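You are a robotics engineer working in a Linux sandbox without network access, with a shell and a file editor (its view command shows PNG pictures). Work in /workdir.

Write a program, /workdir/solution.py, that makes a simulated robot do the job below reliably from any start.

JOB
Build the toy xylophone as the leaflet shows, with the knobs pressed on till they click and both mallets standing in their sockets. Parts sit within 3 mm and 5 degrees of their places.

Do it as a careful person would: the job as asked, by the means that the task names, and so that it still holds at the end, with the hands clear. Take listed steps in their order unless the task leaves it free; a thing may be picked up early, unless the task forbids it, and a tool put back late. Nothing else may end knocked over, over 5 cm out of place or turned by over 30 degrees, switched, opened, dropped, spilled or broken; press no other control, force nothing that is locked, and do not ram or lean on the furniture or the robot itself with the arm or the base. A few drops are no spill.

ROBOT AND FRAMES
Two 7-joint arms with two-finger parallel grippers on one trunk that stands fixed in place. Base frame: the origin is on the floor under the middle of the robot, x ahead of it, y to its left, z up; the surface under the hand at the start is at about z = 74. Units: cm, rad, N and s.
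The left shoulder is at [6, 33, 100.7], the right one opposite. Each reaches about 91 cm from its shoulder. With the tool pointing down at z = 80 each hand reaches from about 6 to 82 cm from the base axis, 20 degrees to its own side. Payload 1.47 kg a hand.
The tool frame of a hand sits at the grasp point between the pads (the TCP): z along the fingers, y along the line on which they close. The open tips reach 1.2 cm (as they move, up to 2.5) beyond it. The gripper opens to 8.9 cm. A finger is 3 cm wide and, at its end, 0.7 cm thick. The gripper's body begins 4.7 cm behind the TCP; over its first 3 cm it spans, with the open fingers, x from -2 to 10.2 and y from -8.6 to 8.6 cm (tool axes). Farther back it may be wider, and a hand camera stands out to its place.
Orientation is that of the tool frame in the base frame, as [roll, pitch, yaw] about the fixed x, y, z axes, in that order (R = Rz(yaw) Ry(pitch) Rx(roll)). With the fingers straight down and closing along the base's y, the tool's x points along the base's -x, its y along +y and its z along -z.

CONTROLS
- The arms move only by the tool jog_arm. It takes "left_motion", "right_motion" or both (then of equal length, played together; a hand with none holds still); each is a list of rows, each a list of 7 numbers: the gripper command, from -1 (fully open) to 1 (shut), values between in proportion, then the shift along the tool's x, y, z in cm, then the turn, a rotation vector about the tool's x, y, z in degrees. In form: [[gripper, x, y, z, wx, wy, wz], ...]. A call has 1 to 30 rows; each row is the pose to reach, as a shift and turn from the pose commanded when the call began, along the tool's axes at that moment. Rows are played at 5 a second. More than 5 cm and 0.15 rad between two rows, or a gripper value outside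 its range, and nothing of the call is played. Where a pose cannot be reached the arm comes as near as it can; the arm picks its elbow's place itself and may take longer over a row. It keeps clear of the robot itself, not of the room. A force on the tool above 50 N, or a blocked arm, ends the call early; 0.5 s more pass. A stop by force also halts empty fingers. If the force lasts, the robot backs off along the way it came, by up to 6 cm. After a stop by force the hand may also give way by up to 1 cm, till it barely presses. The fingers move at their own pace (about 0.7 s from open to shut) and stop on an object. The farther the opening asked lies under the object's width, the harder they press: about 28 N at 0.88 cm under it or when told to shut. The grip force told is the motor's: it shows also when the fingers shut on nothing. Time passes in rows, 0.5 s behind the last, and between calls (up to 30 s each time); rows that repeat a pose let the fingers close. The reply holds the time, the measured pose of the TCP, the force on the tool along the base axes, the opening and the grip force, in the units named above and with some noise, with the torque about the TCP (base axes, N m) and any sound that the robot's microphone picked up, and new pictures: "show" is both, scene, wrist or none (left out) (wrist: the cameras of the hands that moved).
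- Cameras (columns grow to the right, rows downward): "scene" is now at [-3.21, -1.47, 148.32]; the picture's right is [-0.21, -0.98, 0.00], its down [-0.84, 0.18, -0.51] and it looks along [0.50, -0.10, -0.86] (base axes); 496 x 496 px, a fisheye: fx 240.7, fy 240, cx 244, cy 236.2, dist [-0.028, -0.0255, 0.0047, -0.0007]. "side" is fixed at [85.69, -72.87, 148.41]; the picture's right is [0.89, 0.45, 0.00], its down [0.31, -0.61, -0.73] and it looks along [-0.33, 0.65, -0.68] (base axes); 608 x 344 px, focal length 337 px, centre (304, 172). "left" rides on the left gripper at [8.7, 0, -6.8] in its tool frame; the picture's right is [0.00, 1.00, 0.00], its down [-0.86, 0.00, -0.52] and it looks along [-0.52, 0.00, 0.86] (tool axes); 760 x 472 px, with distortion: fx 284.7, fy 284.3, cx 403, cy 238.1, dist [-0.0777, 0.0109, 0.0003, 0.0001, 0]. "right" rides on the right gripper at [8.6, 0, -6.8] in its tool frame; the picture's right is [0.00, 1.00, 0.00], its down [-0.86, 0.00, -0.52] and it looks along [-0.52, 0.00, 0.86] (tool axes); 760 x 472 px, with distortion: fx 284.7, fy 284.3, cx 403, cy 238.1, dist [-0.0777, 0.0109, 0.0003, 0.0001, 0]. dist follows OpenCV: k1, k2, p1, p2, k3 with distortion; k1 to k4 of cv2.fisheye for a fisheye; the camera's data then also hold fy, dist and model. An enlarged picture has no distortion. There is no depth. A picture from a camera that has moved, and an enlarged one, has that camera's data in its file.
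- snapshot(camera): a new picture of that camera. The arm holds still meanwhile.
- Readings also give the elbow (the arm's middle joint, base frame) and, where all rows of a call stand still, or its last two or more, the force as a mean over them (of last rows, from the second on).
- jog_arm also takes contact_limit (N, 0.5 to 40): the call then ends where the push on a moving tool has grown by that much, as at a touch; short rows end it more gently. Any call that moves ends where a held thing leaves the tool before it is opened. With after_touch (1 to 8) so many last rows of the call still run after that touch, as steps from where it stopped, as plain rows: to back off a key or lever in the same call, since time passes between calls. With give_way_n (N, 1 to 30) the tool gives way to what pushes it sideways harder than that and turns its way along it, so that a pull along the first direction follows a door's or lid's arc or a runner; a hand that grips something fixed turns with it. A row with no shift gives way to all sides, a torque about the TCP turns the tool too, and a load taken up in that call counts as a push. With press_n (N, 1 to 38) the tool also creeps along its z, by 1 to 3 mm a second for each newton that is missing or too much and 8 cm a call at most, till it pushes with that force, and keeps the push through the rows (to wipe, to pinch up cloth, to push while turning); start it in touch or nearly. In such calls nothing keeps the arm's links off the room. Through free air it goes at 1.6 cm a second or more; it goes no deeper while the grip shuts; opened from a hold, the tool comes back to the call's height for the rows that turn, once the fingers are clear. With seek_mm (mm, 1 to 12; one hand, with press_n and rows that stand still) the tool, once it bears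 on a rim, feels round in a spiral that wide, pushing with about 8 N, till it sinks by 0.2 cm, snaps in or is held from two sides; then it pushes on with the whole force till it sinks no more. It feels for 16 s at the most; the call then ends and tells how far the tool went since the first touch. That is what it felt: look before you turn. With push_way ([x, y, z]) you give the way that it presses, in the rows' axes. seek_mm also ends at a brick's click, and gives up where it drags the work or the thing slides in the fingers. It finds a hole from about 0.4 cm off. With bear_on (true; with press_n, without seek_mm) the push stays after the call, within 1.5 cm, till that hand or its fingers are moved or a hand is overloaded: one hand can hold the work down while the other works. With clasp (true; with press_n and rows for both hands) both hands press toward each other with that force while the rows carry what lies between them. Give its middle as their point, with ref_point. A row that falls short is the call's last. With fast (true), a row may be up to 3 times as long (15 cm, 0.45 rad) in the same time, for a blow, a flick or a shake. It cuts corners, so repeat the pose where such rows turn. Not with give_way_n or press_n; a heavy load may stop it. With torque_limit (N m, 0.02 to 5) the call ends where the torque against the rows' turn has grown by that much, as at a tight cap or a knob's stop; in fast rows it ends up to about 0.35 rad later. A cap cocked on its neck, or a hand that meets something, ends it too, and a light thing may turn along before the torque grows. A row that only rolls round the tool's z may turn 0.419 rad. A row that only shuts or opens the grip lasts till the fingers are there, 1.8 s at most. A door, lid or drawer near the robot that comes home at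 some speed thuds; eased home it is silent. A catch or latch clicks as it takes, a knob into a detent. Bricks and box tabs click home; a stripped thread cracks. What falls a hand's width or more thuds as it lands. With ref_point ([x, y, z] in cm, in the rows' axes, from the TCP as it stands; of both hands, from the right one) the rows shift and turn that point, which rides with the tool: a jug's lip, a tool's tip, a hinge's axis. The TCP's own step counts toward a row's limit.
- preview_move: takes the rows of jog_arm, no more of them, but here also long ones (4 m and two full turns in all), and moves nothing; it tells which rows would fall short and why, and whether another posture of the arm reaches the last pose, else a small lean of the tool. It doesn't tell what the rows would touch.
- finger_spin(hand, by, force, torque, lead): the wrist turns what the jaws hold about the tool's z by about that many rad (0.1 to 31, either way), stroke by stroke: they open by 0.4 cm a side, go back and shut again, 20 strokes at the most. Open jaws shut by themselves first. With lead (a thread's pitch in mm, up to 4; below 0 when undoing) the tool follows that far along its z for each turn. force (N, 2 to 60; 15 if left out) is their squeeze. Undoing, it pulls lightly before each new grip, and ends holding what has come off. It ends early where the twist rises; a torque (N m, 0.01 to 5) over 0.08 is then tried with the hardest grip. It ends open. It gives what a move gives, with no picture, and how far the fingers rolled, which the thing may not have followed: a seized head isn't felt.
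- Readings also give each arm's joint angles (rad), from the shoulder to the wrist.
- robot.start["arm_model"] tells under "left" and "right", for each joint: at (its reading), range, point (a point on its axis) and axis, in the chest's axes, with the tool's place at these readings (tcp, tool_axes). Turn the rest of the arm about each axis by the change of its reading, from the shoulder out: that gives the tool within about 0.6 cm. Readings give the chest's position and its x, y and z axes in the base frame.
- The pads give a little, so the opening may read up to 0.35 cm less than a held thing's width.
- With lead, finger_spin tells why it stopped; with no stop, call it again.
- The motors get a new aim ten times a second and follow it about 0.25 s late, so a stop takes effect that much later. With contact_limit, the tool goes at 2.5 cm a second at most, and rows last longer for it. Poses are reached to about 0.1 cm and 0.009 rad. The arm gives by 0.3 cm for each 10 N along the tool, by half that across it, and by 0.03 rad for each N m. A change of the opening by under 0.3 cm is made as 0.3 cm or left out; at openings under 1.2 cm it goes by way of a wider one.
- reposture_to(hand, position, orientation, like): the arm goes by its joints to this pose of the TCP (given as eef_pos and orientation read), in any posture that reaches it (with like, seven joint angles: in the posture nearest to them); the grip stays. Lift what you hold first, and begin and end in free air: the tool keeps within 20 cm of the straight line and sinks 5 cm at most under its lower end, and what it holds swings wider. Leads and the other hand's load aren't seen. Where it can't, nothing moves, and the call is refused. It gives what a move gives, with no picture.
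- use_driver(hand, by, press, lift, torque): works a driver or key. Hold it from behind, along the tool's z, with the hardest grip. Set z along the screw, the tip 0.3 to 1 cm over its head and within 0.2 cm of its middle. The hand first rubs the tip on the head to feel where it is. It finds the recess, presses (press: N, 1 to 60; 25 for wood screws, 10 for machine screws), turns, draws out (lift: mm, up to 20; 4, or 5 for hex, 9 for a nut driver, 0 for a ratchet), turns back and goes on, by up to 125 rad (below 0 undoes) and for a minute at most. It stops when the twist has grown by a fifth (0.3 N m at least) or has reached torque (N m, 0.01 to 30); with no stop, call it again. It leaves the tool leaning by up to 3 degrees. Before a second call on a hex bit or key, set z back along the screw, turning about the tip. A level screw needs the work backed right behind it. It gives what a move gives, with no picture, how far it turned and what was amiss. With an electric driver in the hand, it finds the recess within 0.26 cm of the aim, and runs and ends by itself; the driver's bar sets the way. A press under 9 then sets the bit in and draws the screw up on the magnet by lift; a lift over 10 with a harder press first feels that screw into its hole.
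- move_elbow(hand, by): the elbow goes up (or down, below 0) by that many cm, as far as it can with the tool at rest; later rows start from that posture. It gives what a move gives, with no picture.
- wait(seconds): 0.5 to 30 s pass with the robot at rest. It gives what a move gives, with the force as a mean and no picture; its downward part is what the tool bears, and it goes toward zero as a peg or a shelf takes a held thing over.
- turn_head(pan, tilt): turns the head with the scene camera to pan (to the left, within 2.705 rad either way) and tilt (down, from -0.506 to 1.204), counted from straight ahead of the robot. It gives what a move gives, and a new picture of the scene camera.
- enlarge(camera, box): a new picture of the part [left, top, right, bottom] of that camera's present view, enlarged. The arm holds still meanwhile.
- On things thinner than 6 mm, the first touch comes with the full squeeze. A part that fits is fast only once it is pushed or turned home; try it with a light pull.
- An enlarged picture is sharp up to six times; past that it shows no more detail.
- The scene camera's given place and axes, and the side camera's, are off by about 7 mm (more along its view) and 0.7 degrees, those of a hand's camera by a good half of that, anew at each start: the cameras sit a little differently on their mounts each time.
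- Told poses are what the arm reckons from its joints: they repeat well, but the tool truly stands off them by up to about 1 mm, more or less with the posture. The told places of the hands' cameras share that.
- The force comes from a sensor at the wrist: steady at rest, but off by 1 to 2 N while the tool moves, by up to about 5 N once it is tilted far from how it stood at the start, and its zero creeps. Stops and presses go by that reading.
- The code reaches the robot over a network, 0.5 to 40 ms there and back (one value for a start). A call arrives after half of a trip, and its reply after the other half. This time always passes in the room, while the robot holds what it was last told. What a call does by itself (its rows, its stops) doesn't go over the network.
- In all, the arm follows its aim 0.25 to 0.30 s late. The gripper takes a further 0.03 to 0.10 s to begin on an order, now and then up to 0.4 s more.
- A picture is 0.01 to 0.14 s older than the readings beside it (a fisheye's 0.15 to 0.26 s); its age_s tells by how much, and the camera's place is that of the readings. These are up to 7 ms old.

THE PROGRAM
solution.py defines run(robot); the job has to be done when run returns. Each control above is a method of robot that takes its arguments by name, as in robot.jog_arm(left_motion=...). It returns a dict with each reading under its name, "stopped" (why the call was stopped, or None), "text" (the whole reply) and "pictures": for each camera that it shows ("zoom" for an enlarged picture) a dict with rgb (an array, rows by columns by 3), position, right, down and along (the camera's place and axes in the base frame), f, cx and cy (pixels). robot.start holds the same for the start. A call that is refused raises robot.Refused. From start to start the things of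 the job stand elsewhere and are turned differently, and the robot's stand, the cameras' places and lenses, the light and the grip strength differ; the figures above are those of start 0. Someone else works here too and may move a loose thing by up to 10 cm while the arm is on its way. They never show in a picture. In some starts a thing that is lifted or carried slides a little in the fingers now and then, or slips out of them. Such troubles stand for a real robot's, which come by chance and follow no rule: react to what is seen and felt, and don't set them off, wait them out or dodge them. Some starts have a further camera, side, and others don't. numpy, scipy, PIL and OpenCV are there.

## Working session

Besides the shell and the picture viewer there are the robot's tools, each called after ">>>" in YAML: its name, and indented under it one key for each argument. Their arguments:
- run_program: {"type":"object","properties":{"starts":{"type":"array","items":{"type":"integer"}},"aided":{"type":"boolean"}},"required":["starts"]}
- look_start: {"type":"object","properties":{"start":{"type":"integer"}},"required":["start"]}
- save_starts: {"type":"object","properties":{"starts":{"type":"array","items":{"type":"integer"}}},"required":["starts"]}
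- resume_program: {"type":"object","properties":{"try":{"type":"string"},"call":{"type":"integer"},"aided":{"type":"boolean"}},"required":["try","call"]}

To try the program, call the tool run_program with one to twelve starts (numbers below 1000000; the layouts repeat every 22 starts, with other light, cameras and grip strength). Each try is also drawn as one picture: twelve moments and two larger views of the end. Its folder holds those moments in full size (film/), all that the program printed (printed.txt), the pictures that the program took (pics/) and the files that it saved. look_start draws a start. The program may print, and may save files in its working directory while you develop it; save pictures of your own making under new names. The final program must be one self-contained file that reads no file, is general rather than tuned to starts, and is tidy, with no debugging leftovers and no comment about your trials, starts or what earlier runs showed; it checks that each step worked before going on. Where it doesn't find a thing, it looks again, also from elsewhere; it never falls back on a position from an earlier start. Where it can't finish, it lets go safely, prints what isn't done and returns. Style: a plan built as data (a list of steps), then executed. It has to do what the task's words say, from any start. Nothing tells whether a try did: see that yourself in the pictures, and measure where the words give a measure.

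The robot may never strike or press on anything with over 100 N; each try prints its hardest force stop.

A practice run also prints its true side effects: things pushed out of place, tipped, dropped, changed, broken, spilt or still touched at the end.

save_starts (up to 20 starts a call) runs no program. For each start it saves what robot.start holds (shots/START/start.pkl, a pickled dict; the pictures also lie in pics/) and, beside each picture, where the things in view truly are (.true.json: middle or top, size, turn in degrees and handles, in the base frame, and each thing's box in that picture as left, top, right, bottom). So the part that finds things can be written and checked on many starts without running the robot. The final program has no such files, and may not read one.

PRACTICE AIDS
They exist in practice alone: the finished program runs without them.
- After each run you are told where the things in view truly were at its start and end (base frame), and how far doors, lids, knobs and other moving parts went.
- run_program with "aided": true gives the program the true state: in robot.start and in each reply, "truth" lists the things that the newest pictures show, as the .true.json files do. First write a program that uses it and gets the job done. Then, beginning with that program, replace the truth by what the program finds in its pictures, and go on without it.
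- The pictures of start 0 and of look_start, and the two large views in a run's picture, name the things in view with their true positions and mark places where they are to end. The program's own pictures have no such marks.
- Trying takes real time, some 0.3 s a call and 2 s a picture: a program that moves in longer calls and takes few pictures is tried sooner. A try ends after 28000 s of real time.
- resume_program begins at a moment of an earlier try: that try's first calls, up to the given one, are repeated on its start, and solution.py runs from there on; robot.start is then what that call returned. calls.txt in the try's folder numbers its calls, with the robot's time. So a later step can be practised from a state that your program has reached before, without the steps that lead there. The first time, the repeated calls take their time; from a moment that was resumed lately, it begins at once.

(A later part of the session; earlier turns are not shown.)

```bash
cd /workdir && wc -l src/*.py && cat src/00_head.py src/10_solid.py src/20_kit.py
```

```text
  121 src/00_head.py
   82 src/10_solid.py
  222 src/20_kit.py
  125 src/30_view.py
  168 src/35_match.py
  193 src/40_find.py
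  241 src/50_arm.py
  142 src/70_scene.py
  186 src/75_plan.py
  175 src/80_skill.py
   38 src/90_run.py
 1693 total
"""Builds the toy xylophone of the leaflet: rails, bars, keeper strips, knobs, mallets.

Lengths are in cm and angles in rad. A pose is a 4 x 4 matrix. The parts are found by
fitting their outlines to the pictures of the hand cameras, which are calibrated first.
"""
import contextlib
import functools
import itertools
from dataclasses import dataclass, replace

import cv2
import numpy as np
from scipy import ndimage
from scipy.spatial import ConvexHull, cKDTree
from scipy.spatial.transform import Rotation

TABLE_Z = 74.0
UP = np.array([0.0, 0.0, 1.0])
DEG = np.pi / 180
SIDES = (1, -1)


class Trouble(Exception):
    """Something did not go as planned."""


class NoWay(Trouble):
    """An arm cannot get to a pose, and has not moved."""


# ---------------------------------------------------------------- poses

def pose(at=(0, 0, 0), turn=(0, 0, 0)):
    """The pose with this place and this rotation vector."""
    T = np.eye(4)
    T[:3, :3] = cv2.Rodrigues(np.array(turn, float))[0]
    T[:3, 3] = at
    return T


def upright(x, y, z, yaw=0.0):
    return pose((x, y, z), (0, 0, yaw))


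def spun(yaw):
    return pose(turn=(0, 0, yaw))


def tool(at, yaw, pitch=0.0, roll=0.0):
    """A tool that points down, its camera toward yaw; pitch swings the tips that way."""
    return (upright(*at, yaw) @ pose(turn=(np.pi, 0, 0)) @ pose(turn=(0, pitch, 0))
            @ pose(turn=(roll, 0, 0)))


def tool_angles(T):
    """Yaw, pitch and roll of a tool."""
    return np.array([yaw_of(T), np.arcsin(T[2, 0]), np.arctan2(-T[2, 1], -T[2, 2])])


def inv(T):
    out = np.eye(4)
    out[:3, :3] = T[:3, :3].T
    out[:3, 3] = -T[:3, :3].T @ T[:3, 3]
    return out


def apply(T, points):
    return np.asarray(points, float) @ T[:3, :3].T + T[:3, 3]


def rotvec(R):
    return Rotation.from_matrix(R[:3, :3]).as_rotvec()


def twist(T):
    """Shift and rotation vector of a pose, as six numbers."""
    return np.r_[T[:3, 3], rotvec(T)]


def shifted(T, by):
    """T moved along the base axes."""
    return pose(by) @ T


def raised(T, by):
    return shifted(T, by * UP)


def yaw_of(T):
    return np.arctan2(T[1, 0], T[0, 0])


def wrap(angle):
    return (angle + np.pi) % (2 * np.pi) - np.pi


def norm(v, axis=None):
    return np.linalg.norm(v, axis=axis)


def unit(v):
    return v / np.maximum(np.linalg.norm(v, axis=-1, keepdims=True), 1e-12)


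def blend(A, B, s):
    """The pose at the share s of the way from A to B."""
    T = A @ pose(turn=s * rotvec(inv(A) @ B))
    T[:3, 3] = (1 - s) * A[:3, 3] + s * B[:3, 3]
    return T


def apart(A, B):
    """Distance and angle between two poses."""
    return norm(A[:3, 3] - B[:3, 3]), norm(rotvec(inv(A) @ B))


def grid(*axes):
    """All combinations of these coordinates, as an array of points."""
    return np.stack(np.meshgrid(*axes, indexing="ij"), -1).reshape(-1, len(axes))


# ---------------------------------------------------------------- solids

class Solid:
    """A convex body of one material."""

    def __init__(self, material, points):
        hull = ConvexHull(points)
        self.material, self.points = material, np.asarray(points, float)
        self.planes = np.unique(hull.equations.round(6), axis=0)
        self.centre = (self.points.min(0) + self.points.max(0)) / 2
        self.radius = norm(self.points - self.centre, 1).max()
        face, corner = np.nonzero(hull.neighbors > np.arange(len(hull.neighbors))[:, None])
        ends = np.stack([hull.simplices[face, (corner + k) % 3] for k in (1, 2)], 1)
        sides = hull.equations[np.stack([face, hull.neighbors[face, corner]], 1)]
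        crease = norm(sides[:, 0] - sides[:, 1], 1) > 1e-5
        self.edges, self.sides = self.points[ends[crease]], sides[crease]

    def moved(self, T):
        return Solid(self.material, apply(T, self.points))

    def outline(self, eye):
        """The edges that form the outline, as seen from a point."""
        facing = self.sides[..., :3] @ eye + self.sides[..., 3] > 0
        return self.edges[facing[:, 0] != facing[:, 1]]

    def hit(self, eye, rays):
        """How far each unit ray from the eye runs till it enters the body."""
        depth = np.full(len(rays), np.inf)
        to_centre = self.centre - eye
        near = np.nonzero(to_centre @ to_centre - (rays @ to_centre) ** 2 < self.radius ** 2)[0]
        if len(near):
            slope = rays[near] @ self.planes[:, :3].T
            slope[np.abs(slope) < 1e-9] = 1e-9
            t = -(self.planes[:, :3] @ eye + self.planes[:, 3]) / slope
            enter = np.where(slope < 0, t, 0).max(1)
            leave = np.where(slope > 0, t, np.inf).min(1)
            depth[near] = np.where(enter < leave, enter, np.inf)
        return depth

    def distance(self, points):
        """A lower bound for the distance of each point from the body, below 0 inside."""
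        return (points @ self.planes[:, :3].T + self.planes[:, 3]).max(-1)

    def skin(self):
        """Points spread over the surface."""
        step = np.clip(self.radius / 20, 0.45, 1.0)
        points = grid(*(np.linspace(a, b, int((b - a) / step) + 2)
                        for a, b in zip(self.points.min(0), self.points.max(0))))
        outside = points @ self.planes[:, :3].T + self.planes[:, 3]
        nearest, by = outside.argmax(1), outside.max(1)
        onto = points - by[:, None] * self.planes[nearest, :3]
        return onto[np.abs(by) < step / 2]


def box(material, xs, ys, zs):
    return Solid(material, grid(xs, ys, zs))


def ring(x, y, z, radius, sides):
    a = np.arange(sides) * 2 * np.pi / sides
    radius *= 2 / (1 + np.cos(np.pi / sides))
    return np.c_[x + radius * np.cos(a), y + radius * np.sin(a), np.full(sides, z)]


def lathe(material, x, y, profile, sides=20):
    """A turned body round an upright axis; the profile lists (radius, height)."""
    return Solid(material, np.concatenate([ring(x, y, z, r, sides) for r, z in profile]))


def cast(scene, eye, rays):
    """Depth and material of what each ray meets first; a scene lists (pose, solids)."""
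    depth, material = np.full(len(rays), np.inf), np.full(len(rays), "table", "U8")
    for T, solids in scene:
        own_eye, own_rays = apply(inv(T), eye), rays @ T[:3, :3]
        for solid in solids:
            t = solid.hit(own_eye, own_rays)
            nearer = t < depth
            depth[nearer], material[nearer] = t[nearer], solid.material
    return depth, material


# ---------------------------------------------------------------- the kit and the plan

PLATE_TOP, FELT_TOP, SOCKET_TOP, PIN_TOP = 1.6, 2.9, 4.2, 4.45
BLOCK_TOP, KEEPER_TOP, POST_TOP = 4.5, 5.5, 6.5
POSTS = np.array([(-14.5, 4.347), (11.1, 2.581)])
SOCKET = (14.7, 2.0)
BAR_COLOURS = ("red", "orange", "yellow", "green", "teal", "blue", "purple", "pink")


@dataclass(frozen=True)
class Pinch:
    """How a part that has toppled is gripped and stood up again."""
    places: list        # poses in the part: the pads meet there, closing along y
    width: float
    leans: tuple        # degrees from upright at which it may be let go on the table


@dataclass(eq=False)
class Kind:
    """A sort of thing: its shape, the colours it is found by, and how it is gripped."""
    name: str
    solids: list
    paints: tuple
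    count: int = 1
    turns: int = 2              # how many turns about its z leave it as it was
    width: float = 0.0          # between the pads
    grip: tuple = (0.0, 0.0)    # the heights between which the pads lie on it
    offsets: tuple = (0.0,)     # grip places along it, the best first
    pinch: Pinch = None

    @property
    def round(self):
        return self.turns > 2

    def bulk(self):
        return Solid("load", np.concatenate([solid.points for solid in self.solids]))

    @property
    def bounds(self):
        return np.array([self.bulk.points.min(0), self.bulk.points.max(0)])

    def alike(self, T):
        """All poses that fill the same space as this one."""
        return [T @ spun(2 * np.pi * k / self.turns) for k in range(self.turns)]

    def foot(self, T):
        """The height of the lowest point."""
        return apply(T, self.bulk.points)[:, 2].min()

    def tipped(self, angle):
        """The pose in which it touches the floor z = 0, tipped over, with its middle over 0."""
        T = pose(turn=(0, angle, 0) if self.round else (-angle, 0, 0))
        return shifted(T, (*-apply(T, self.bulk.centre)[:2], -self.foot(T)))


@dataclass(eq=False)
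class Thing:
    kind: Kind
    pose: np.ndarray
    solids: list
    fetched: bool = False       # it has been laid down at a handier spot
    pressed: bool = False       # the fingertips have tried to press it home

    @property
    def place(self):
        return apply(self.pose, self.kind.bulk.centre)

    @property
    def toppled(self):
        return self.pose[2, 2] < np.cos(45 * DEG)

    @property
    def tidy(self):
        """Whether it stands upright on the table, or in its holder."""
        return self.pose[2, 2] > np.cos(0.5 * DEG) and self.pose[2, 3] < TABLE_Z + 0.6

    @property
    def skin(self):
        return apply(self.pose, np.concatenate([solid.skin for solid in self.solids]))


def hole(x, y, z, radius, material="black"):
    return lathe(material, x, y, [(radius, z - 0.01), (radius, z + 0.003)], 14)


def base_solids():
    corners = [(-15.46, 5.67), (15.46, 3.28)]
    solids = [Solid("wood", np.concatenate([ring(x, s * y, z, 1.2, 32) for x, y in corners
                                            for s in SIDES for z in (0.3, PLATE_TOP)]))]
    post = [(0.3, PLATE_TOP), (0.3, POST_TOP - 0.4), (0.13, POST_TOP)]
    for s in SIDES:
        solids += [lathe("steel", x, s * y, post) for x, y in POSTS]
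        solids += [lathe("wood", SOCKET[0], s * SOCKET[1], [(1.0, PLATE_TOP), (1.0, SOCKET_TOP)])]
    return solids


def rail_solids():
    solids = [box("brown", (-11.87, 11.87), (-0.7, 0.7), (0, 1.15)),
              box("white", (-11.87, 11.87), (-0.5, 0.5), (1.15, 1.3))]
    for s in SIDES:
        solids += [box("brown", (s * 11.87, s * 13.84), (-0.7, 0.7), (0, 2.9)),
                   hole(s * 12.83, 0, 2.9, 0.35)]
    pin = [(0.2, 1.3), (0.2, 2.5), (0.08, 2.85)]
    return solids + [lathe("steel", (k - 3.5) * 2.807, 0, pin, 10) for k in range(8)]


def strip_solids(material, length, width, holes_at, hole_radius):
    return ([box(material, (-length / 2, length / 2), (-width / 2, width / 2), (0, 1))]
            + [hole(s * holes_at, 0, 1, hole_radius) for s in SIDES])


def knob_solids():
    dome = [(0.9 * np.cos(a), 1.08 + 0.62 * np.sin(a)) for a in np.linspace(0, 1.45, 7)]
    return [lathe("black", 0, 0, [(0.9, 0)] + dome)]


def mallet_solids():
    head = [(1.1 * np.cos(a), 13.9 + 1.1 * np.sin(a)) for a in np.linspace(-1.45, 1.45, 11)]
    return [lathe("red", 0, 0, head), lathe("wood", 0, 0, [(0.3, 0), (0.3, 13)], 14)]


def edge_pinch(y, offsets, lean):
    """A strip that stands on its edge is gripped by its faces, and leant over till it falls."""
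    return Pinch([pose((x, -y, 0.5), (s * np.pi / 2, 0, 0)) for x in offsets for s in SIDES],
                 1.0, (lean,))


def bar_kind(colour, length):
    return Kind(f"{colour} bar", strip_solids(colour, length, 2.4, 0.276 * length, 0.275),
                (colour,), width=2.4, grip=(0.25, 1.0), offsets=(0, -2, 2, -4, 4),
                pinch=edge_pinch(0.8, (0, -3, 3), 48))


LONG_GRIPS = (4.5, 6, 3, 1.5, 0, 7.5, -2, -4, -6.5, 9)
BASE = Kind("base", base_solids(), ("wood",), turns=1)
RAIL = Kind("rail", rail_solids(), ("brown", "walnut", "white", "grey"), count=2, width=1.4,
            grip=(0.2, 1.15), offsets=LONG_GRIPS,
            pinch=Pinch([upright(s * 12.85, 0, 2.4, np.pi / 2) for s in SIDES], 1.97, (0, 15)))
BARS = [bar_kind(colour, 15 - 0.7 * k) for k, colour in enumerate(BAR_COLOURS)]
KEEPER = Kind("keeper strip", strip_solids("white", 27.68, 1.4, 12.83, 0.35), ("white", "grey"),
              count=2, width=1.4, grip=(0.2, 1.0), offsets=LONG_GRIPS,
              pinch=edge_pinch(0.7, (0, -5, 5), 46))
KNOB = Kind("knob", knob_solids(), ("black",), count=4, turns=18, width=1.8, grip=(0.35, 1.2),
            pinch=Pinch([upright(0, 0, 0.7)], 1.8, (0, 15, 30, 90, 105)))
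MALLET = Kind("mallet", mallet_solids(), ("red",), count=2, turns=18, width=2.2, grip=(12.6, 15.2),
              pinch=Pinch([upright(0, 0, 13.9)], 2.2, (86.5,)))
HOLDER = Kind("mallet holder", [box("walnut", (-4.5, 4.5), (-2.6, 2.6), (0, 4))],
              ("walnut", "brown"))
LEAFLET = Kind("leaflet", [Solid("white", [(x, s * 21.2, z) for s in SIDES for x, z in
                                           ((0, 0), (17, 29), (19.5, 29), (19.5, 0))])],
               ("white", "grey"))
PARTS = [RAIL, *BARS, KEEPER, KNOB, MALLET]


@dataclass(frozen=True, eq=False)
class Step:
    """Parts of one kind go into these seats, given in the frame of the base."""
    kind: Kind
    seats: list
    lead: float             # how far above its seat a part meets its posts, pins or socket
    drop: float = 0.0       # how far above its seat the fingers have to let go of it
    click: bool = False     # it has to be pressed till it clicks


def strip_seats(z):
    (x, y), (dx, dy) = POSTS.mean(0), POSTS[1] - POSTS[0]
    return [upright(x, s * y, z, s * np.arctan2(dy, dx)) for s in SIDES]


LAY_DOWN = Step(None, [], 0.0, drop=0.1)
PLAN = [
    Step(RAIL, strip_seats(PLATE_TOP), POST_TOP - PLATE_TOP, drop=0.2),
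    *(Step(bar, [upright(-11.5 + 2.8 * k, 0, FELT_TOP, np.pi / 2)], PIN_TOP - FELT_TOP, drop=0.95)
      for k, bar in enumerate(BARS)),
    Step(KEEPER, strip_seats(BLOCK_TOP), POST_TOP - BLOCK_TOP, drop=0.2),
    Step(KNOB, [upright(x, s * y, KEEPER_TOP) for x, y in POSTS for s in SIDES],
         POST_TOP - KEEPER_TOP, drop=0.25, click=True),
    Step(MALLET, [upright(SOCKET[0], s * SOCKET[1], PLATE_TOP) for s in SIDES],
         SOCKET_TOP - PLATE_TOP, drop=0.3),
]


# ---------------------------------------------------------------- the hand

OPEN = 8.88
CAMERA = pose((8.66, 0, -6.73), (0, -31.1 * DEG, 0)) @ spun(np.pi / 2)
HAND_BODY = [
    Solid("hand", [*grid((-2.3, 2.6), (-5.1, 5.1), [-4.7]), *grid((-3.5, 3.7), (-5, 5), [-12]),
                   *grid((-3.7, 3.7), (-4.4, 4.4), [-15.5])]),
    box("hand", (-5.7, -3), (-1.9, 1.9), (-12.1, -8.1)),
    lathe("hand", 0, 0, [(4.6, -15), (4.6, -20)], 12),
]
CAMERA_BODY = [
    Solid("hand", [(x, s * 1.4, z) for s in SIDES for x, z in
                   ((7.4, -7.8), (9.9, -6.5), (11.2, -8.7), (8.9, -10), (3.6, -12.9), (3.6, -11.4))]),
]


def tip_of(gap):
    """How far the fingertips reach beyond the TCP."""
    return np.sqrt(5.5 ** 2 - (gap / 2 - 0.9) ** 2) - 3.02


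@functools.lru_cache(maxsize=None)
def finger_solids(gap):
    half, tip = gap / 2, tip_of(gap)
    knuckle = np.interp(gap, (0, 2.5, OPEN), (5.3, 6.5, 8.8)), -3.7 - 0.35 * gap
    link = [(half, tip - 4.1), (half + 1.5, tip - 4.1), knuckle, (5, -5 - 0.45 * gap), (1.5, -4.7)]
    solids = []
    for s in SIDES:
        solids += [box("finger", (-1.5, 1.5), (s * half, s * (half + 0.68)), (tip - 4.2, tip)),
                   box("finger", (-1.25, 1.25), (s * (half + 0.6), s * (half + 1.35)),
                       (tip - 4.7, tip - 1.1)),
                   Solid("hand", [(x, s * y, z) for x in (-1.55, 1.55) for y, z in link])]
    return solids


def hand_solids(gap):
    return finger_solids(round(gap, 1)) + HAND_BODY
```

```bash
cd /workdir && cat src/30_view.py src/35_match.py
```

```text
# ---------------------------------------------------------------- pictures

COLOURS = {
    "table": (135, 168, 138), "wood": (178, 146, 96), "brown": (72, 50, 38),
    "white": (190, 190, 176), "grey": (122, 126, 112), "black": (36, 39, 37),
    "red": (160, 52, 45), "orange": (203, 115, 55), "yellow": (185, 156, 36),
    "green": (44, 119, 55), "teal": (52, 147, 137), "blue": (52, 88, 150),
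    "purple": (94, 61, 122), "pink": (199, 118, 147), "walnut": (98, 74, 53),
}


def hue_space(rgb):
    """Two colour ratios and a damped brightness, so that shade matters little."""
    r, g, b = np.moveaxis(np.log(np.maximum(np.asarray(rgb, np.float32), 0) + 8), -1, 0)
    return np.stack([r - g, b - g, 0.13 * (r + g + b)], -1)


HUES = {name: hue_space(rgb) for name, rgb in COLOURS.items()}


def unlike(hues, wanted):
    """How far hues lie from a material's, allowing for shade and some shine."""
    off = hues - wanted
    light = off[..., 2] - np.clip(off[..., 2], -0.2, 0.06)
    strength = np.hypot(wanted[..., 0], wanted[..., 1])
    paler = -(off[..., 0] * wanted[..., 0] + off[..., 1] * wanted[..., 1]) / strength
    shine = np.clip(paler, 0, 0.5 * np.maximum(strength - 0.4, 0))
    return np.sqrt(off[..., 0] ** 2 + off[..., 1] ** 2 + 1.5 * light ** 2
                   - shine * (2 * paler - shine) + 1e-6)


def balance(rgb, gain):
    """The gains that give the table its usual colour, starting from the last ones."""
    pixels = rgb[::6, ::6].reshape(-1, 3).astype(np.float32)
    for width in (0.2, 0.1):
        table = norm(hue_space(pixels * gain) - HUES["table"], 1) < width
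        if table.mean() > 0.08:
            gain = np.float32(COLOURS["table"] / np.median(pixels[table], 0))
    return gain


class View:
    """A picture of a hand camera; the mount says how that camera differs from its told pose."""

    def __init__(self, picture, gain, mount, gap):
        self.told = pose(picture["position"])
        axes = np.array([picture[k] for k in ("right", "down", "along")]).T
        self.told[:3, :3] = Rotation.from_matrix(axes).as_matrix()
        self.tool = self.told @ inv(CAMERA)
        self.pose = self.told @ mount
        self.focal = np.array([picture["f"], picture.get("fy", picture["f"])])
        self.centre = np.array([picture["cx"], picture["cy"]]) - 0.5
        self.dist = np.array(picture.get("dist", np.zeros(5)), float)
        self.rgb = np.asarray(picture["rgb"], np.float32) * gain
        self.size = np.array(self.rgb.shape[1::-1])
        self.own = [(self.tool, hand_solids(gap))]

    @property
    def eye(self):
        return self.pose[:3, 3]

    def distorted(self, xy):
        k1, k2, p1, p2, k3 = self.dist
        x, y = xy[..., 0], xy[..., 1]
        r = x * x + y * y
        s = 1 + r * (k1 + r * (k2 + r * k3))
        return np.stack([x * s + 2 * p1 * x * y + p2 * (r + 2 * x * x),
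                         y * s + 2 * p2 * x * y + p1 * (r + 2 * y * y)], -1)

    def project(self, points):
        local = apply(inv(self.pose), points)
        xy = np.clip(local[..., :2] / np.maximum(local[..., 2:], 1e-3), -2.5, 2.5)
        return self.distorted(xy) * self.focal + self.centre

    def rays(self, pixels):
        seen = (np.asarray(pixels, float) - self.centre) / self.focal
        xy = seen.copy()
        for _ in range(8):
            xy += seen - self.distorted(xy)
        return unit(np.concatenate([xy, np.ones_like(xy[..., :1])], -1)) @ self.pose[:3, :3].T

    def on_plane(self, pixels, z):
        rays = self.rays(pixels)
        return self.eye + rays * (z - self.eye[2]) / np.minimum(rays[..., 2:], -1e-3)

    def inside(self, pixels, margin=4):
        return ((pixels > margin) & (pixels < self.size - 1 - margin)).all(-1)

    def sample(self, pixels):
        """The colours at a 2-d array of pixels."""
        return cv2.remap(self.rgb, pixels.astype(np.float32), None, cv2.INTER_LINEAR,
                         borderMode=cv2.BORDER_REPLICATE)

    def read(self, image, points):
        """What an image of the same size holds where these points show; 0 outside."""
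        pixels = self.project(points)
        shown = self.inside(pixels) & ((points - self.eye) @ self.pose[:3, 2] > 5)
        column, row = np.moveaxis((pixels * shown[..., None]).round().astype(int), -1, 0)
        return image[row, column] * shown

    def labels(self):
        """For each pixel, the index of the likest material, or -1."""
        hues = hue_space(cv2.GaussianBlur(self.rgb, (0, 0), 0.7))
        distances = np.array([unlike(hues, hue) for hue in HUES.values()])
        return np.where(distances.min(0) < 0.45, distances.argmin(0), -1).astype(np.int8)

    def mask(self, materials):
        return np.isin(self.labels, [list(HUES).index(m) for m in materials]).astype(np.uint8)

    def silhouette(self, scene, grow):
        """The pixels that the solids of a scene cover, grown by so many pixels."""
        covered = np.zeros(self.size[::-1], np.uint8)
        share = np.linspace(0, 1, 6)[:, None, None]
        for T, solids in scene:
            for solid in solids:
                edges = solid.outline(apply(inv(T), self.eye))
                points = apply(T, share * edges[:, 0] + (1 - share) * edges[:, 1]).reshape(-1, 3)
                points = points[(points - self.eye) @ self.pose[:3, 2] > 1]
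                if len(points) > 2:
                    corners = cv2.convexHull(self.project(points).round().astype(np.int32))
                    cv2.fillConvexPoly(covered, corners, 1)
        return cv2.dilate(covered, np.ones((2 * grow + 1,) * 2, np.uint8))


# ---------------------------------------------------------------- fitting outlines

GAMMA = 2.2
SWELL = 0.4     # px


@dataclass
class Matches:
    """Points on the outline of a thing, and where a picture shows that outline."""
    view: View
    points: np.ndarray
    normals: np.ndarray
    pixels: np.ndarray
    weights: np.ndarray
    expected: int

    def errors(self, T):
        return ((self.view.project(apply(T, self.points)) - self.pixels) * self.normals).sum(1)

    def slopes(self, T, frame):
        """How the errors change as the thing shifts and turns in the axes of a frame."""
        errors = self.errors(T)
        by_shift = np.stack([(self.errors(shifted(T, 1e-3 * axis)) - errors) / 1e-3
                             for axis in frame[:3, :3].T], 1)
        return np.c_[by_shift, np.cross(apply(inv(frame) @ T, self.points), by_shift)]


def outline_points(view, T, solids, spacing):
    """Evenly spread points on the outlines, with their directions and materials."""
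    eye = apply(inv(T), view.eye)
    points, tangents, materials = [], [], []
    for solid in solids:
        edges = solid.outline(eye)
        lengths = norm(unit(edges[:, 1] - eye) - unit(edges[:, 0] - eye), 1) * view.focal[0]
        ends = np.cumsum(lengths)
        along = np.arange(spacing / 2, lengths.sum(), spacing)
        k = np.minimum(np.searchsorted(ends, along), len(ends) - 1)
        share = (ends[k] - along) / lengths[k]
        points.append(edges[k, 1] + share[:, None] * (edges[k, 0] - edges[k, 1]))
        tangents.append(unit(edges[k, 1] - edges[k, 0]))
        materials += [solid.material] * len(k)
    return np.concatenate(points), np.concatenate(tangents), np.array(materials, "U8")


def clear_outline(view, T, solids, scene, spacing):
    """The outline points that show between two materials, with their outward normals."""
    points, tangents, own = outline_points(view, T, solids, spacing)
    world = apply(T, points)
    pixels = view.project(world)
    step = unit(view.project(apply(T, points + 0.01 * tangents)) - pixels)
    normals = step[:, ::-1] * (1, -1)
    keep = view.inside(pixels) & ((world - view.eye) @ view.pose[:3, 2] > 2)
    points, own, world, pixels, normals = (a[keep] for a in (points, own, world, pixels, normals))
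    offsets = np.array([0, -2.6, -0.8, 0.8, 2.6])
    rays = view.rays(pixels + offsets[:, None, None] * normals)
    depth, seen = cast([(T, solids)] + scene + view.own, view.eye, rays.reshape(-1, 3))
    depth, seen = depth.reshape(5, -1), seen.reshape(5, -1)
    flip = seen[3] == own
    other = np.where(flip, seen[2], seen[3])
    keep = ((depth[0] > norm(world - view.eye, 1) - 0.15) & (seen[1] == seen[2])
            & (seen[3] == seen[4]) & ((seen[2] == own) != flip)
            & np.isin(own, list(HUES)) & np.isin(other, list(HUES)))
    normals = np.where(flip[:, None], -normals, normals)
    return points[keep], pixels[keep], normals[keep], own[keep], other[keep]


def edge_within(window):
    """Where a run of colours, half a pixel apart, changes, and how clearly.

    The lens blurs light, not pixel values; shade on the inner side is discounted."""
    brightest = np.maximum(window.max((1, 2), keepdims=True), 30)
    light = brightest / GAMMA * (window / brightest) ** GAMMA
    inner, outer = light[:, 1:3].mean(1), light[:, -3:-1].mean(1)
    noise = (2 ** 2 * np.eye(3) + 0.15 ** 2 * inner[:, :, None] * inner[:, None]
             + 0.03 ** 2 * outer[:, :, None] * outer[:, None])
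    axis = np.linalg.solve(noise, (inner - outer)[..., None])[..., 0]
    contrast = np.maximum((axis * (inner - outer)).sum(1), 1e-6)
    share = ((light[:, 3:-3] - outer[:, None]) * axis[:, None]).sum(2) / contrast[:, None]
    return (np.clip(share, -0.1, 1.1) - 0.5).sum(1) / 2, np.sqrt(contrast)


def match(view, T, solids, scene, reach):
    """Looks for the outline of a thing within `reach` pixels of where the pose T puts it."""
    spacing = 3.0 if len(solids) < 5 else 5.0
    points, pixels, normals, own, other = clear_outline(view, T, solids, scene, spacing)
    if not len(points):
        return Matches(view, points, normals, pixels, np.zeros(0), 0)
    pad = 6
    s = np.arange(-2 * int(reach) - pad, 2 * int(reach) + pad + 1) / 2
    line = pixels[:, None] + s[:, None] * normals[:, None]
    beside = normals[:, None, ::-1] * (1, -1)
    profile = sum(view.sample(line + k * beside) for k in (-1, 0, 1)) / 3
    hues = hue_space(profile)
    from_own, from_other = (unlike(hues, np.array([HUES[m] for m in side])[:, None])
                            for side in (own, other))
    likeness = (from_other + 0.03) / (from_own + from_other + 0.06)
    at = np.arange(pad, len(s) - pad)
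    drop = sum(likeness[:, at - k] - likeness[:, at + k] for k in (1, 2, 3, 4)) / 4
    fitting = np.exp(-(from_own[:, at - 4] / 0.6) ** 2 - (from_other[:, at + 5] / 0.8) ** 2)
    score = drop * fitting * (1 - 0.3 * (s[at] / (reach + 1)) ** 2)
    best = score.argmax(1)
    window = profile[np.arange(len(points))[:, None], at[best][:, None] + np.arange(-pad, pad + 1)]
    offset, contrast = edge_within(window)
    found = s[at[best]] + offset
    good = (score.max(1) > 0.13) & (contrast > 2)
    weights = np.clip(contrast / 8, 0, 1)
    return Matches(view, points[good], normals[good], (pixels + found[:, None] * normals)[good],
                   weights[good], len(points))


class Estimate:
    """A pose being fitted: a guess, and how far it may be off along and about a frame's axes.

    A seventh unknown is the swell: by how many pixels the whole outline looks too wide."""

    def __init__(self, guess, spread, solids=(), frame=None):
        self.guess, self.spread, self.solids = guess, np.r_[spread, SWELL], solids
        self.frame = guess if frame is None else frame
        self.change = np.zeros(7)
        self.doubt, self.seen, self.expected = self.spread, 0, 0

    @property
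    def pose(self):
        return self.frame @ pose(self.change[:3], self.change[3:6]) @ inv(self.frame) @ self.guess

    @property
    def share(self):
        """The share of its outline that the pictures show where it should be."""
        return self.seen / (self.expected + 4)


def resting(T, solids, spread=(3, 3, 0.06, 0.004, 0.004, 0.3)):
    """The estimate for a thing that may have shifted and turned on its support."""
    return Estimate(T, spread, solids, pose(T[:3, 3]))


def fit(views, estimates, scene, reaches=(12, 6, 3, 2), mount=None):
    """Fits the estimates to the pictures, and with them the camera's mount, if one is given."""
    unknowns = estimates + [mount] * (mount is not None)
    prior = np.concatenate([e.spread for e in unknowns]) ** -2.0
    for reach in reaches:
        found = [(k, match(view, e.pose, e.solids, scene + [
            (o.pose, o.solids) for o in estimates if o is not e], reach))
            for k, e in enumerate(estimates) for view in views]
        for width in np.geomspace(reach, max(reach / 4, 0.7), 4):
            H, g = np.diag(prior), prior * np.concatenate([e.change for e in unknowns])
            for k, matches in found:
                e, T = estimates[k], estimates[k].pose
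                errors = matches.errors(T) + e.change[6]
                J = np.zeros((len(errors), len(unknowns), 7))
                J[:, k, :6], J[:, k, 6] = matches.slopes(T, T @ inv(e.guess) @ e.frame), 1
                if mount:
                    J[:, -1, :6] = -matches.slopes(T, matches.view.pose)
                J = J.reshape(len(errors), len(prior))
                weights = (matches.weights / (1 + (errors / width) ** 2) / max(width, 1.2)) ** 2
                H, g = H + J.T @ (J * weights[:, None]), g + J.T @ (weights * errors)
            for e, step in zip(unknowns, np.linalg.solve(H, g).reshape(-1, 7)):
                e.change = e.change - step
            for view in views if mount else ():
                view.pose = view.told @ mount.pose
    for k, e in enumerate(estimates):
        own = [matches for j, matches in found if j == k]
        e.seen = sum((1 / (1 + ((m.errors(e.pose) + e.change[6]) / 1.3) ** 4)).sum() for m in own)
        e.expected = sum(m.expected for m in own)
        e.doubt = np.sqrt(np.diag(np.linalg.inv(H)))[7 * k:7 * k + 6]
        fitted(views, e)  #dbg
```

```bash
cd /workdir && cat src/40_find.py
```

```text
# ---------------------------------------------------------------- finding things

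SURE = 0.55     # the share of its outline that proves a thing


def patches(view, materials, z, hidden):
    """The outlines of the patches of these colours, laid onto a level plane."""
    mask = cv2.morphologyEx(view.mask(materials), cv2.MORPH_CLOSE, np.ones((3, 3), np.uint8))
    mask[view.silhouette(view.own + hidden, 5) > 0] = 0
    for contour in cv2.findContours(mask, cv2.RETR_EXTERNAL, cv2.CHAIN_APPROX_NONE)[0]:
        if len(contour) > 15:
            yield view.on_plane(contour[:, 0], z)[:, :2].clip(-200, 200).astype(np.float32)


def guesses(view, kind, solids, hidden):
    """Rough poses of such things, from patches of the right colour and size."""
    paints = {*kind.paints, *(solid.material for solid in solids[len(kind.solids):])} & set(HUES)
    if kind is LEAFLET:
        for patch in patches(view, paints, TABLE_Z, hidden):
            corners = cv2.approxPolyDP(patch, 0.8, True)[:, 0]
            for a, b in zip(corners, np.roll(corners, 1, 0)):
                if abs(norm(a - b) - 2 * kind.bounds[1, 1]) < 3 and abs(unit(a - b)[0]) < 0.6:
                    yield upright(*(a + b) / 2, TABLE_Z, np.arctan((b - a)[0] / (a - b)[1]))
        return
    mark = kind.solids[0]
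    z = TABLE_Z + 0.5 * (kind is MALLET)
    size = (kind.bounds[1] - kind.bounds[0])[:2]
    for patch in patches(view, paints, z + mark.centre[2], hidden):
        centre, sides, angle = cv2.minAreaRect(patch)
        slant = norm(centre - view.eye[:2]) / (view.eye[2] - z)
        excess = np.sort(sides)[::-1] - size
        if slant < 1.6 and (excess > -0.4 - 0.12 * size).all() and (excess < 1.5 + 3 * slant).all():
            yaw = (angle + 90 * (sides[0] < sides[1])) * DEG
            for turn in (0, np.pi) if kind.turns == 1 else (0,):
                yield upright(*centre, z, yaw + turn)


def clash(thing, others):
    """Whether the middle of a thing lies within another thing."""
    middle = apply(thing.pose, thing.solids[0].centre)
    return any(other.solids[0].distance(apply(inv(other.pose), middle)) < 0.5 for other in others)


def detect(views, kind, solids, others=(), seeds=(), hidden=()):
    """All things of a kind that the pictures show, apart from the other things, the surest first.

    `seeds` are further poses to try, and the scene `hidden` is left out of the search."""
    tries = [(norm(T[:3, 3] - view.eye), view, T) for view in views
             for T in (*guesses(view, kind, solids, list(hidden)), *seeds)]
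    others = list(others)
    scene, found = [(thing.pose, thing.solids) for thing in others], []
    lean = 0.02 if kind is MALLET else 0.006
    for _, view, T in sorted(tries, key=lambda t: t[0]):
        if clash(Thing(kind, T, solids), others + [thing for share, thing in found if share > 0.9]):
            continue
        estimate = resting(T, solids, (3, 3, 0.25, lean, lean, 0.3))
        fit([view], [estimate], scene)
        if estimate.share > SURE and estimate.doubt[:2].max() < 0.5:
            mark = solids[0].centre
            seen = view.project(apply(estimate.pose, mark))
            T = upright(*view.on_plane(seen, T[2, 3] + mark[2])[:2], T[2, 3], yaw_of(estimate.pose))
            found.append((estimate.share, Thing(kind, T @ pose(-mark * (1, 1, 0)), solids)))
    things = []
    for share, thing in sorted(found, key=lambda f: -f[0]):
        if not clash(thing, others + things):
            thing.share = share  #dbg
            things.append(thing)
    return things


def suspects(views, kind, scene, xs, ys):
    """Places where the pictures agree on a part's colours that no known thing accounts for."""
    zs = TABLE_Z + np.arange(-1.2, 8 + kind.bounds[1, 2] / 2, 0.8)
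    points = grid(xs, ys, zs)
    shown, painted = np.zeros((2, len(points)))
    for view in views:
        mask, hand = view.mask(kind.paints), view.silhouette(view.own, 6)
        row, column = np.nonzero(mask)
        _, known = cast(scene, view.eye, view.rays(np.c_[column, row]))
        mask[row, column] = ~np.isin(known, kind.paints)
        mask = cv2.morphologyEx(mask, cv2.MORPH_OPEN, np.ones((3, 3), np.uint8))
        shown += view.read(1 - hand, points)
        painted += view.read(cv2.dilate(mask, np.ones((3, 3), np.uint8)) * (1 - hand), points)
    agreed = (painted >= 2) & (painted > 0.7 * shown)
    labels, count = ndimage.label(agreed.reshape(len(xs), len(ys), -1), np.ones((3, 3, 3)))
    blobs = [np.nonzero(labels.ravel() == k + 1)[0] for k in range(count)]
    blobs.sort(key=lambda blob: -painted[blob].sum())
    return [np.average(points[blob], 0, (painted[blob] / shown[blob]) ** 4) for blob in blobs[:8]]


def along(axis, at):
    """A pose with its x along an axis and its y level."""
    return (upright(*at, np.arctan2(axis[1], axis[0]))
            @ pose(turn=(0, -np.arcsin(np.clip(axis[2], -1, 1)), 0)))


def attitudes(views, kind, place):
    """Rough poses of a part that passes through a place, lying any way."""
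    k = np.arange(5000)
    rise = 1 - (2 * k + 1) / len(k)
    axes = np.c_[np.sqrt(1 - rise ** 2)[:, None] * np.c_[np.cos(2.4 * k), np.sin(2.4 * k)], rise]
    spine = np.linspace(*kind.bounds[:, 2 * kind.round], 25)
    line = place + axes[:, None] * np.arange(-24, 25)[:, None] * (spine[1] - spine[0])
    paints = {*kind.paints, *(solid.material for solid in kind.solids if kind.round)}
    votes = sum(view.read(cv2.GaussianBlur(np.float32(view.mask(paints)), (0, 0), 2), line)
                for view in views)
    scores = np.lib.stride_tricks.sliding_window_view(votes, 25, 1).sum(2)
    best, poses = scores.max(), []
    while scores.max() > 0.85 * best and len(poses) < 18:
        k, first = np.unravel_index(scores.argmax(), scores.shape)
        scores[axes @ axes[k] > np.cos(45 * DEG)] = 0
        T = along(axes[k], line[k, first + 12])
        poses += ([T @ pose(turn=(0, np.pi / 2, 0))] if kind.round else
                  [T @ pose(turn=(roll * DEG, 0, 0)) for roll in (0, 45, 90)])
    middle = kind.bulk.centre if kind.round else kind.solids[0].centre
    return [T @ pose(-middle) for T in poses]


def face_up(kind, T):
    """A pose that fills the same space, with a strip's face up, or a round part's y level."""
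    if kind.round and abs(T[2, 2]) < 0.9999:
        return along(T[:3, 2], T[:3, 3]) @ pose(turn=(0, np.pi / 2, 0))
    if T[2, 2] < 0 and kind in (KEEPER, *BARS):
        return T @ pose((0, 0, 1), (np.pi, 0, 0))
    return T


def at_rest(kind, T):
    """The nearest pose in which a part would lie still on a level top."""
    angle = np.arccos(np.clip(T[2, 2], -1, 1))
    angle = min((0, 86.5 * DEG) if kind is MALLET else (0, np.pi / 2, np.pi),
                key=lambda rest: abs(rest - angle))
    middle = apply(T, kind.bulk.centre)
    still = min((upright(*middle[:2], 0, yaw_of(T @ inv(U))) @ U for U in (
        kind.tipped(s * angle) for s in SIDES)), key=lambda U: apart(U, T)[1])
    foot = middle[2] - apply(still, kind.bulk.centre)[2]
    return raised(still, foot if foot > TABLE_Z + 0.7 else TABLE_Z + 0.5 * (
        kind is MALLET and angle == 0))


def locate(views, kind, scene, poses):
    """The best fit of a part that may lie any way, starting from rough poses."""
    fits = [Estimate(T, (1, 1, 1, 0.3, 0.3, 0.3), kind.solids, T @ pose(kind.bulk.centre))
            for T in poses]
    for estimate in fits:
        fit(views, [estimate], scene, (20, 10, 5, 3, 2))
    free = max(fits, key=lambda estimate: estimate.share)
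    T = at_rest(kind, face_up(kind, free.pose))
    still = resting(T, kind.solids, (1, 1, 0.01 if kind.foot(T) < TABLE_Z + 0.6 else 0.3,
                                     0.001, 0.001, 0.3))
    fit(views, [still], scene, (6, 3, 2))
    log("  locate", len(poses), sorted(round(e.share, 2) for e in fits)[::-1][:4], "still", still.share, apply(free.pose, kind.bulk.centre), "tilt", np.arccos(free.pose[2, 2]) / DEG)  #dbg
    return still if still.share > free.share - 0.05 else free


class Clutter:
    """Heights of whatever else stands about: space is free where the table was seen through it."""
    CELL, TALL = 0.5, 70.0
    XS, YS = np.arange(0, 110, CELL), np.arange(-85, 80, CELL)
    LEVELS = (0, *range(1, 14), *range(14, 32, 2))

    def __init__(self):
        self.cells = grid(self.XS, self.YS)
        self.heights = np.full(len(self.cells), self.TALL)

    def carve(self, view):
        clear = cv2.erode(view.mask(["table"]), np.ones((7, 7), np.uint8))
        clear = cv2.dilate(clear, np.ones((5, 5), np.uint8))
        clear[view.silhouette(view.own, 6) > 0] = 0
        for level in self.LEVELS:
            cells = np.nonzero(self.heights > level)[0]
            points = np.c_[self.cells[cells], np.full(len(cells), TABLE_Z + level)]
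            self.heights[cells[view.read(clear, points) > 0]] = level

    def erase(self, thing):
        """Takes a known thing out of the map."""
        corners = apply(thing.pose, grid(*thing.kind.bounds.T))[:, :2]
        sides = ConvexHull(corners).equations
        self.heights[(self.cells @ sides[:, :2].T + sides[:, 2]).max(1) < 1.5] = 0

    def points(self):
        """Points on the surface of the clutter; beside the robot, walls are taken to run on."""
        heights = self.heights.reshape(len(self.XS), -1).copy()
        near = np.searchsorted(self.XS, (36, 44))
        heights[:near[0]] = self.TALL * (heights[near[0]:near[1]] == self.TALL).all(0)
        heights = np.minimum(ndimage.grey_opening(heights, 2),
                             np.maximum(ndimage.grey_opening(heights, 9), 14))
        top, foot = heights.ravel(), ndimage.grey_erosion(heights, 3).ravel()
        return np.concatenate([np.c_[self.cells[on], np.full(on.sum(), TABLE_Z + z)]
                               for z in (*np.arange(1, 15, 0.5), *np.arange(15, self.TALL))
                               for on in [(foot <= z) & (z <= top)]])
```

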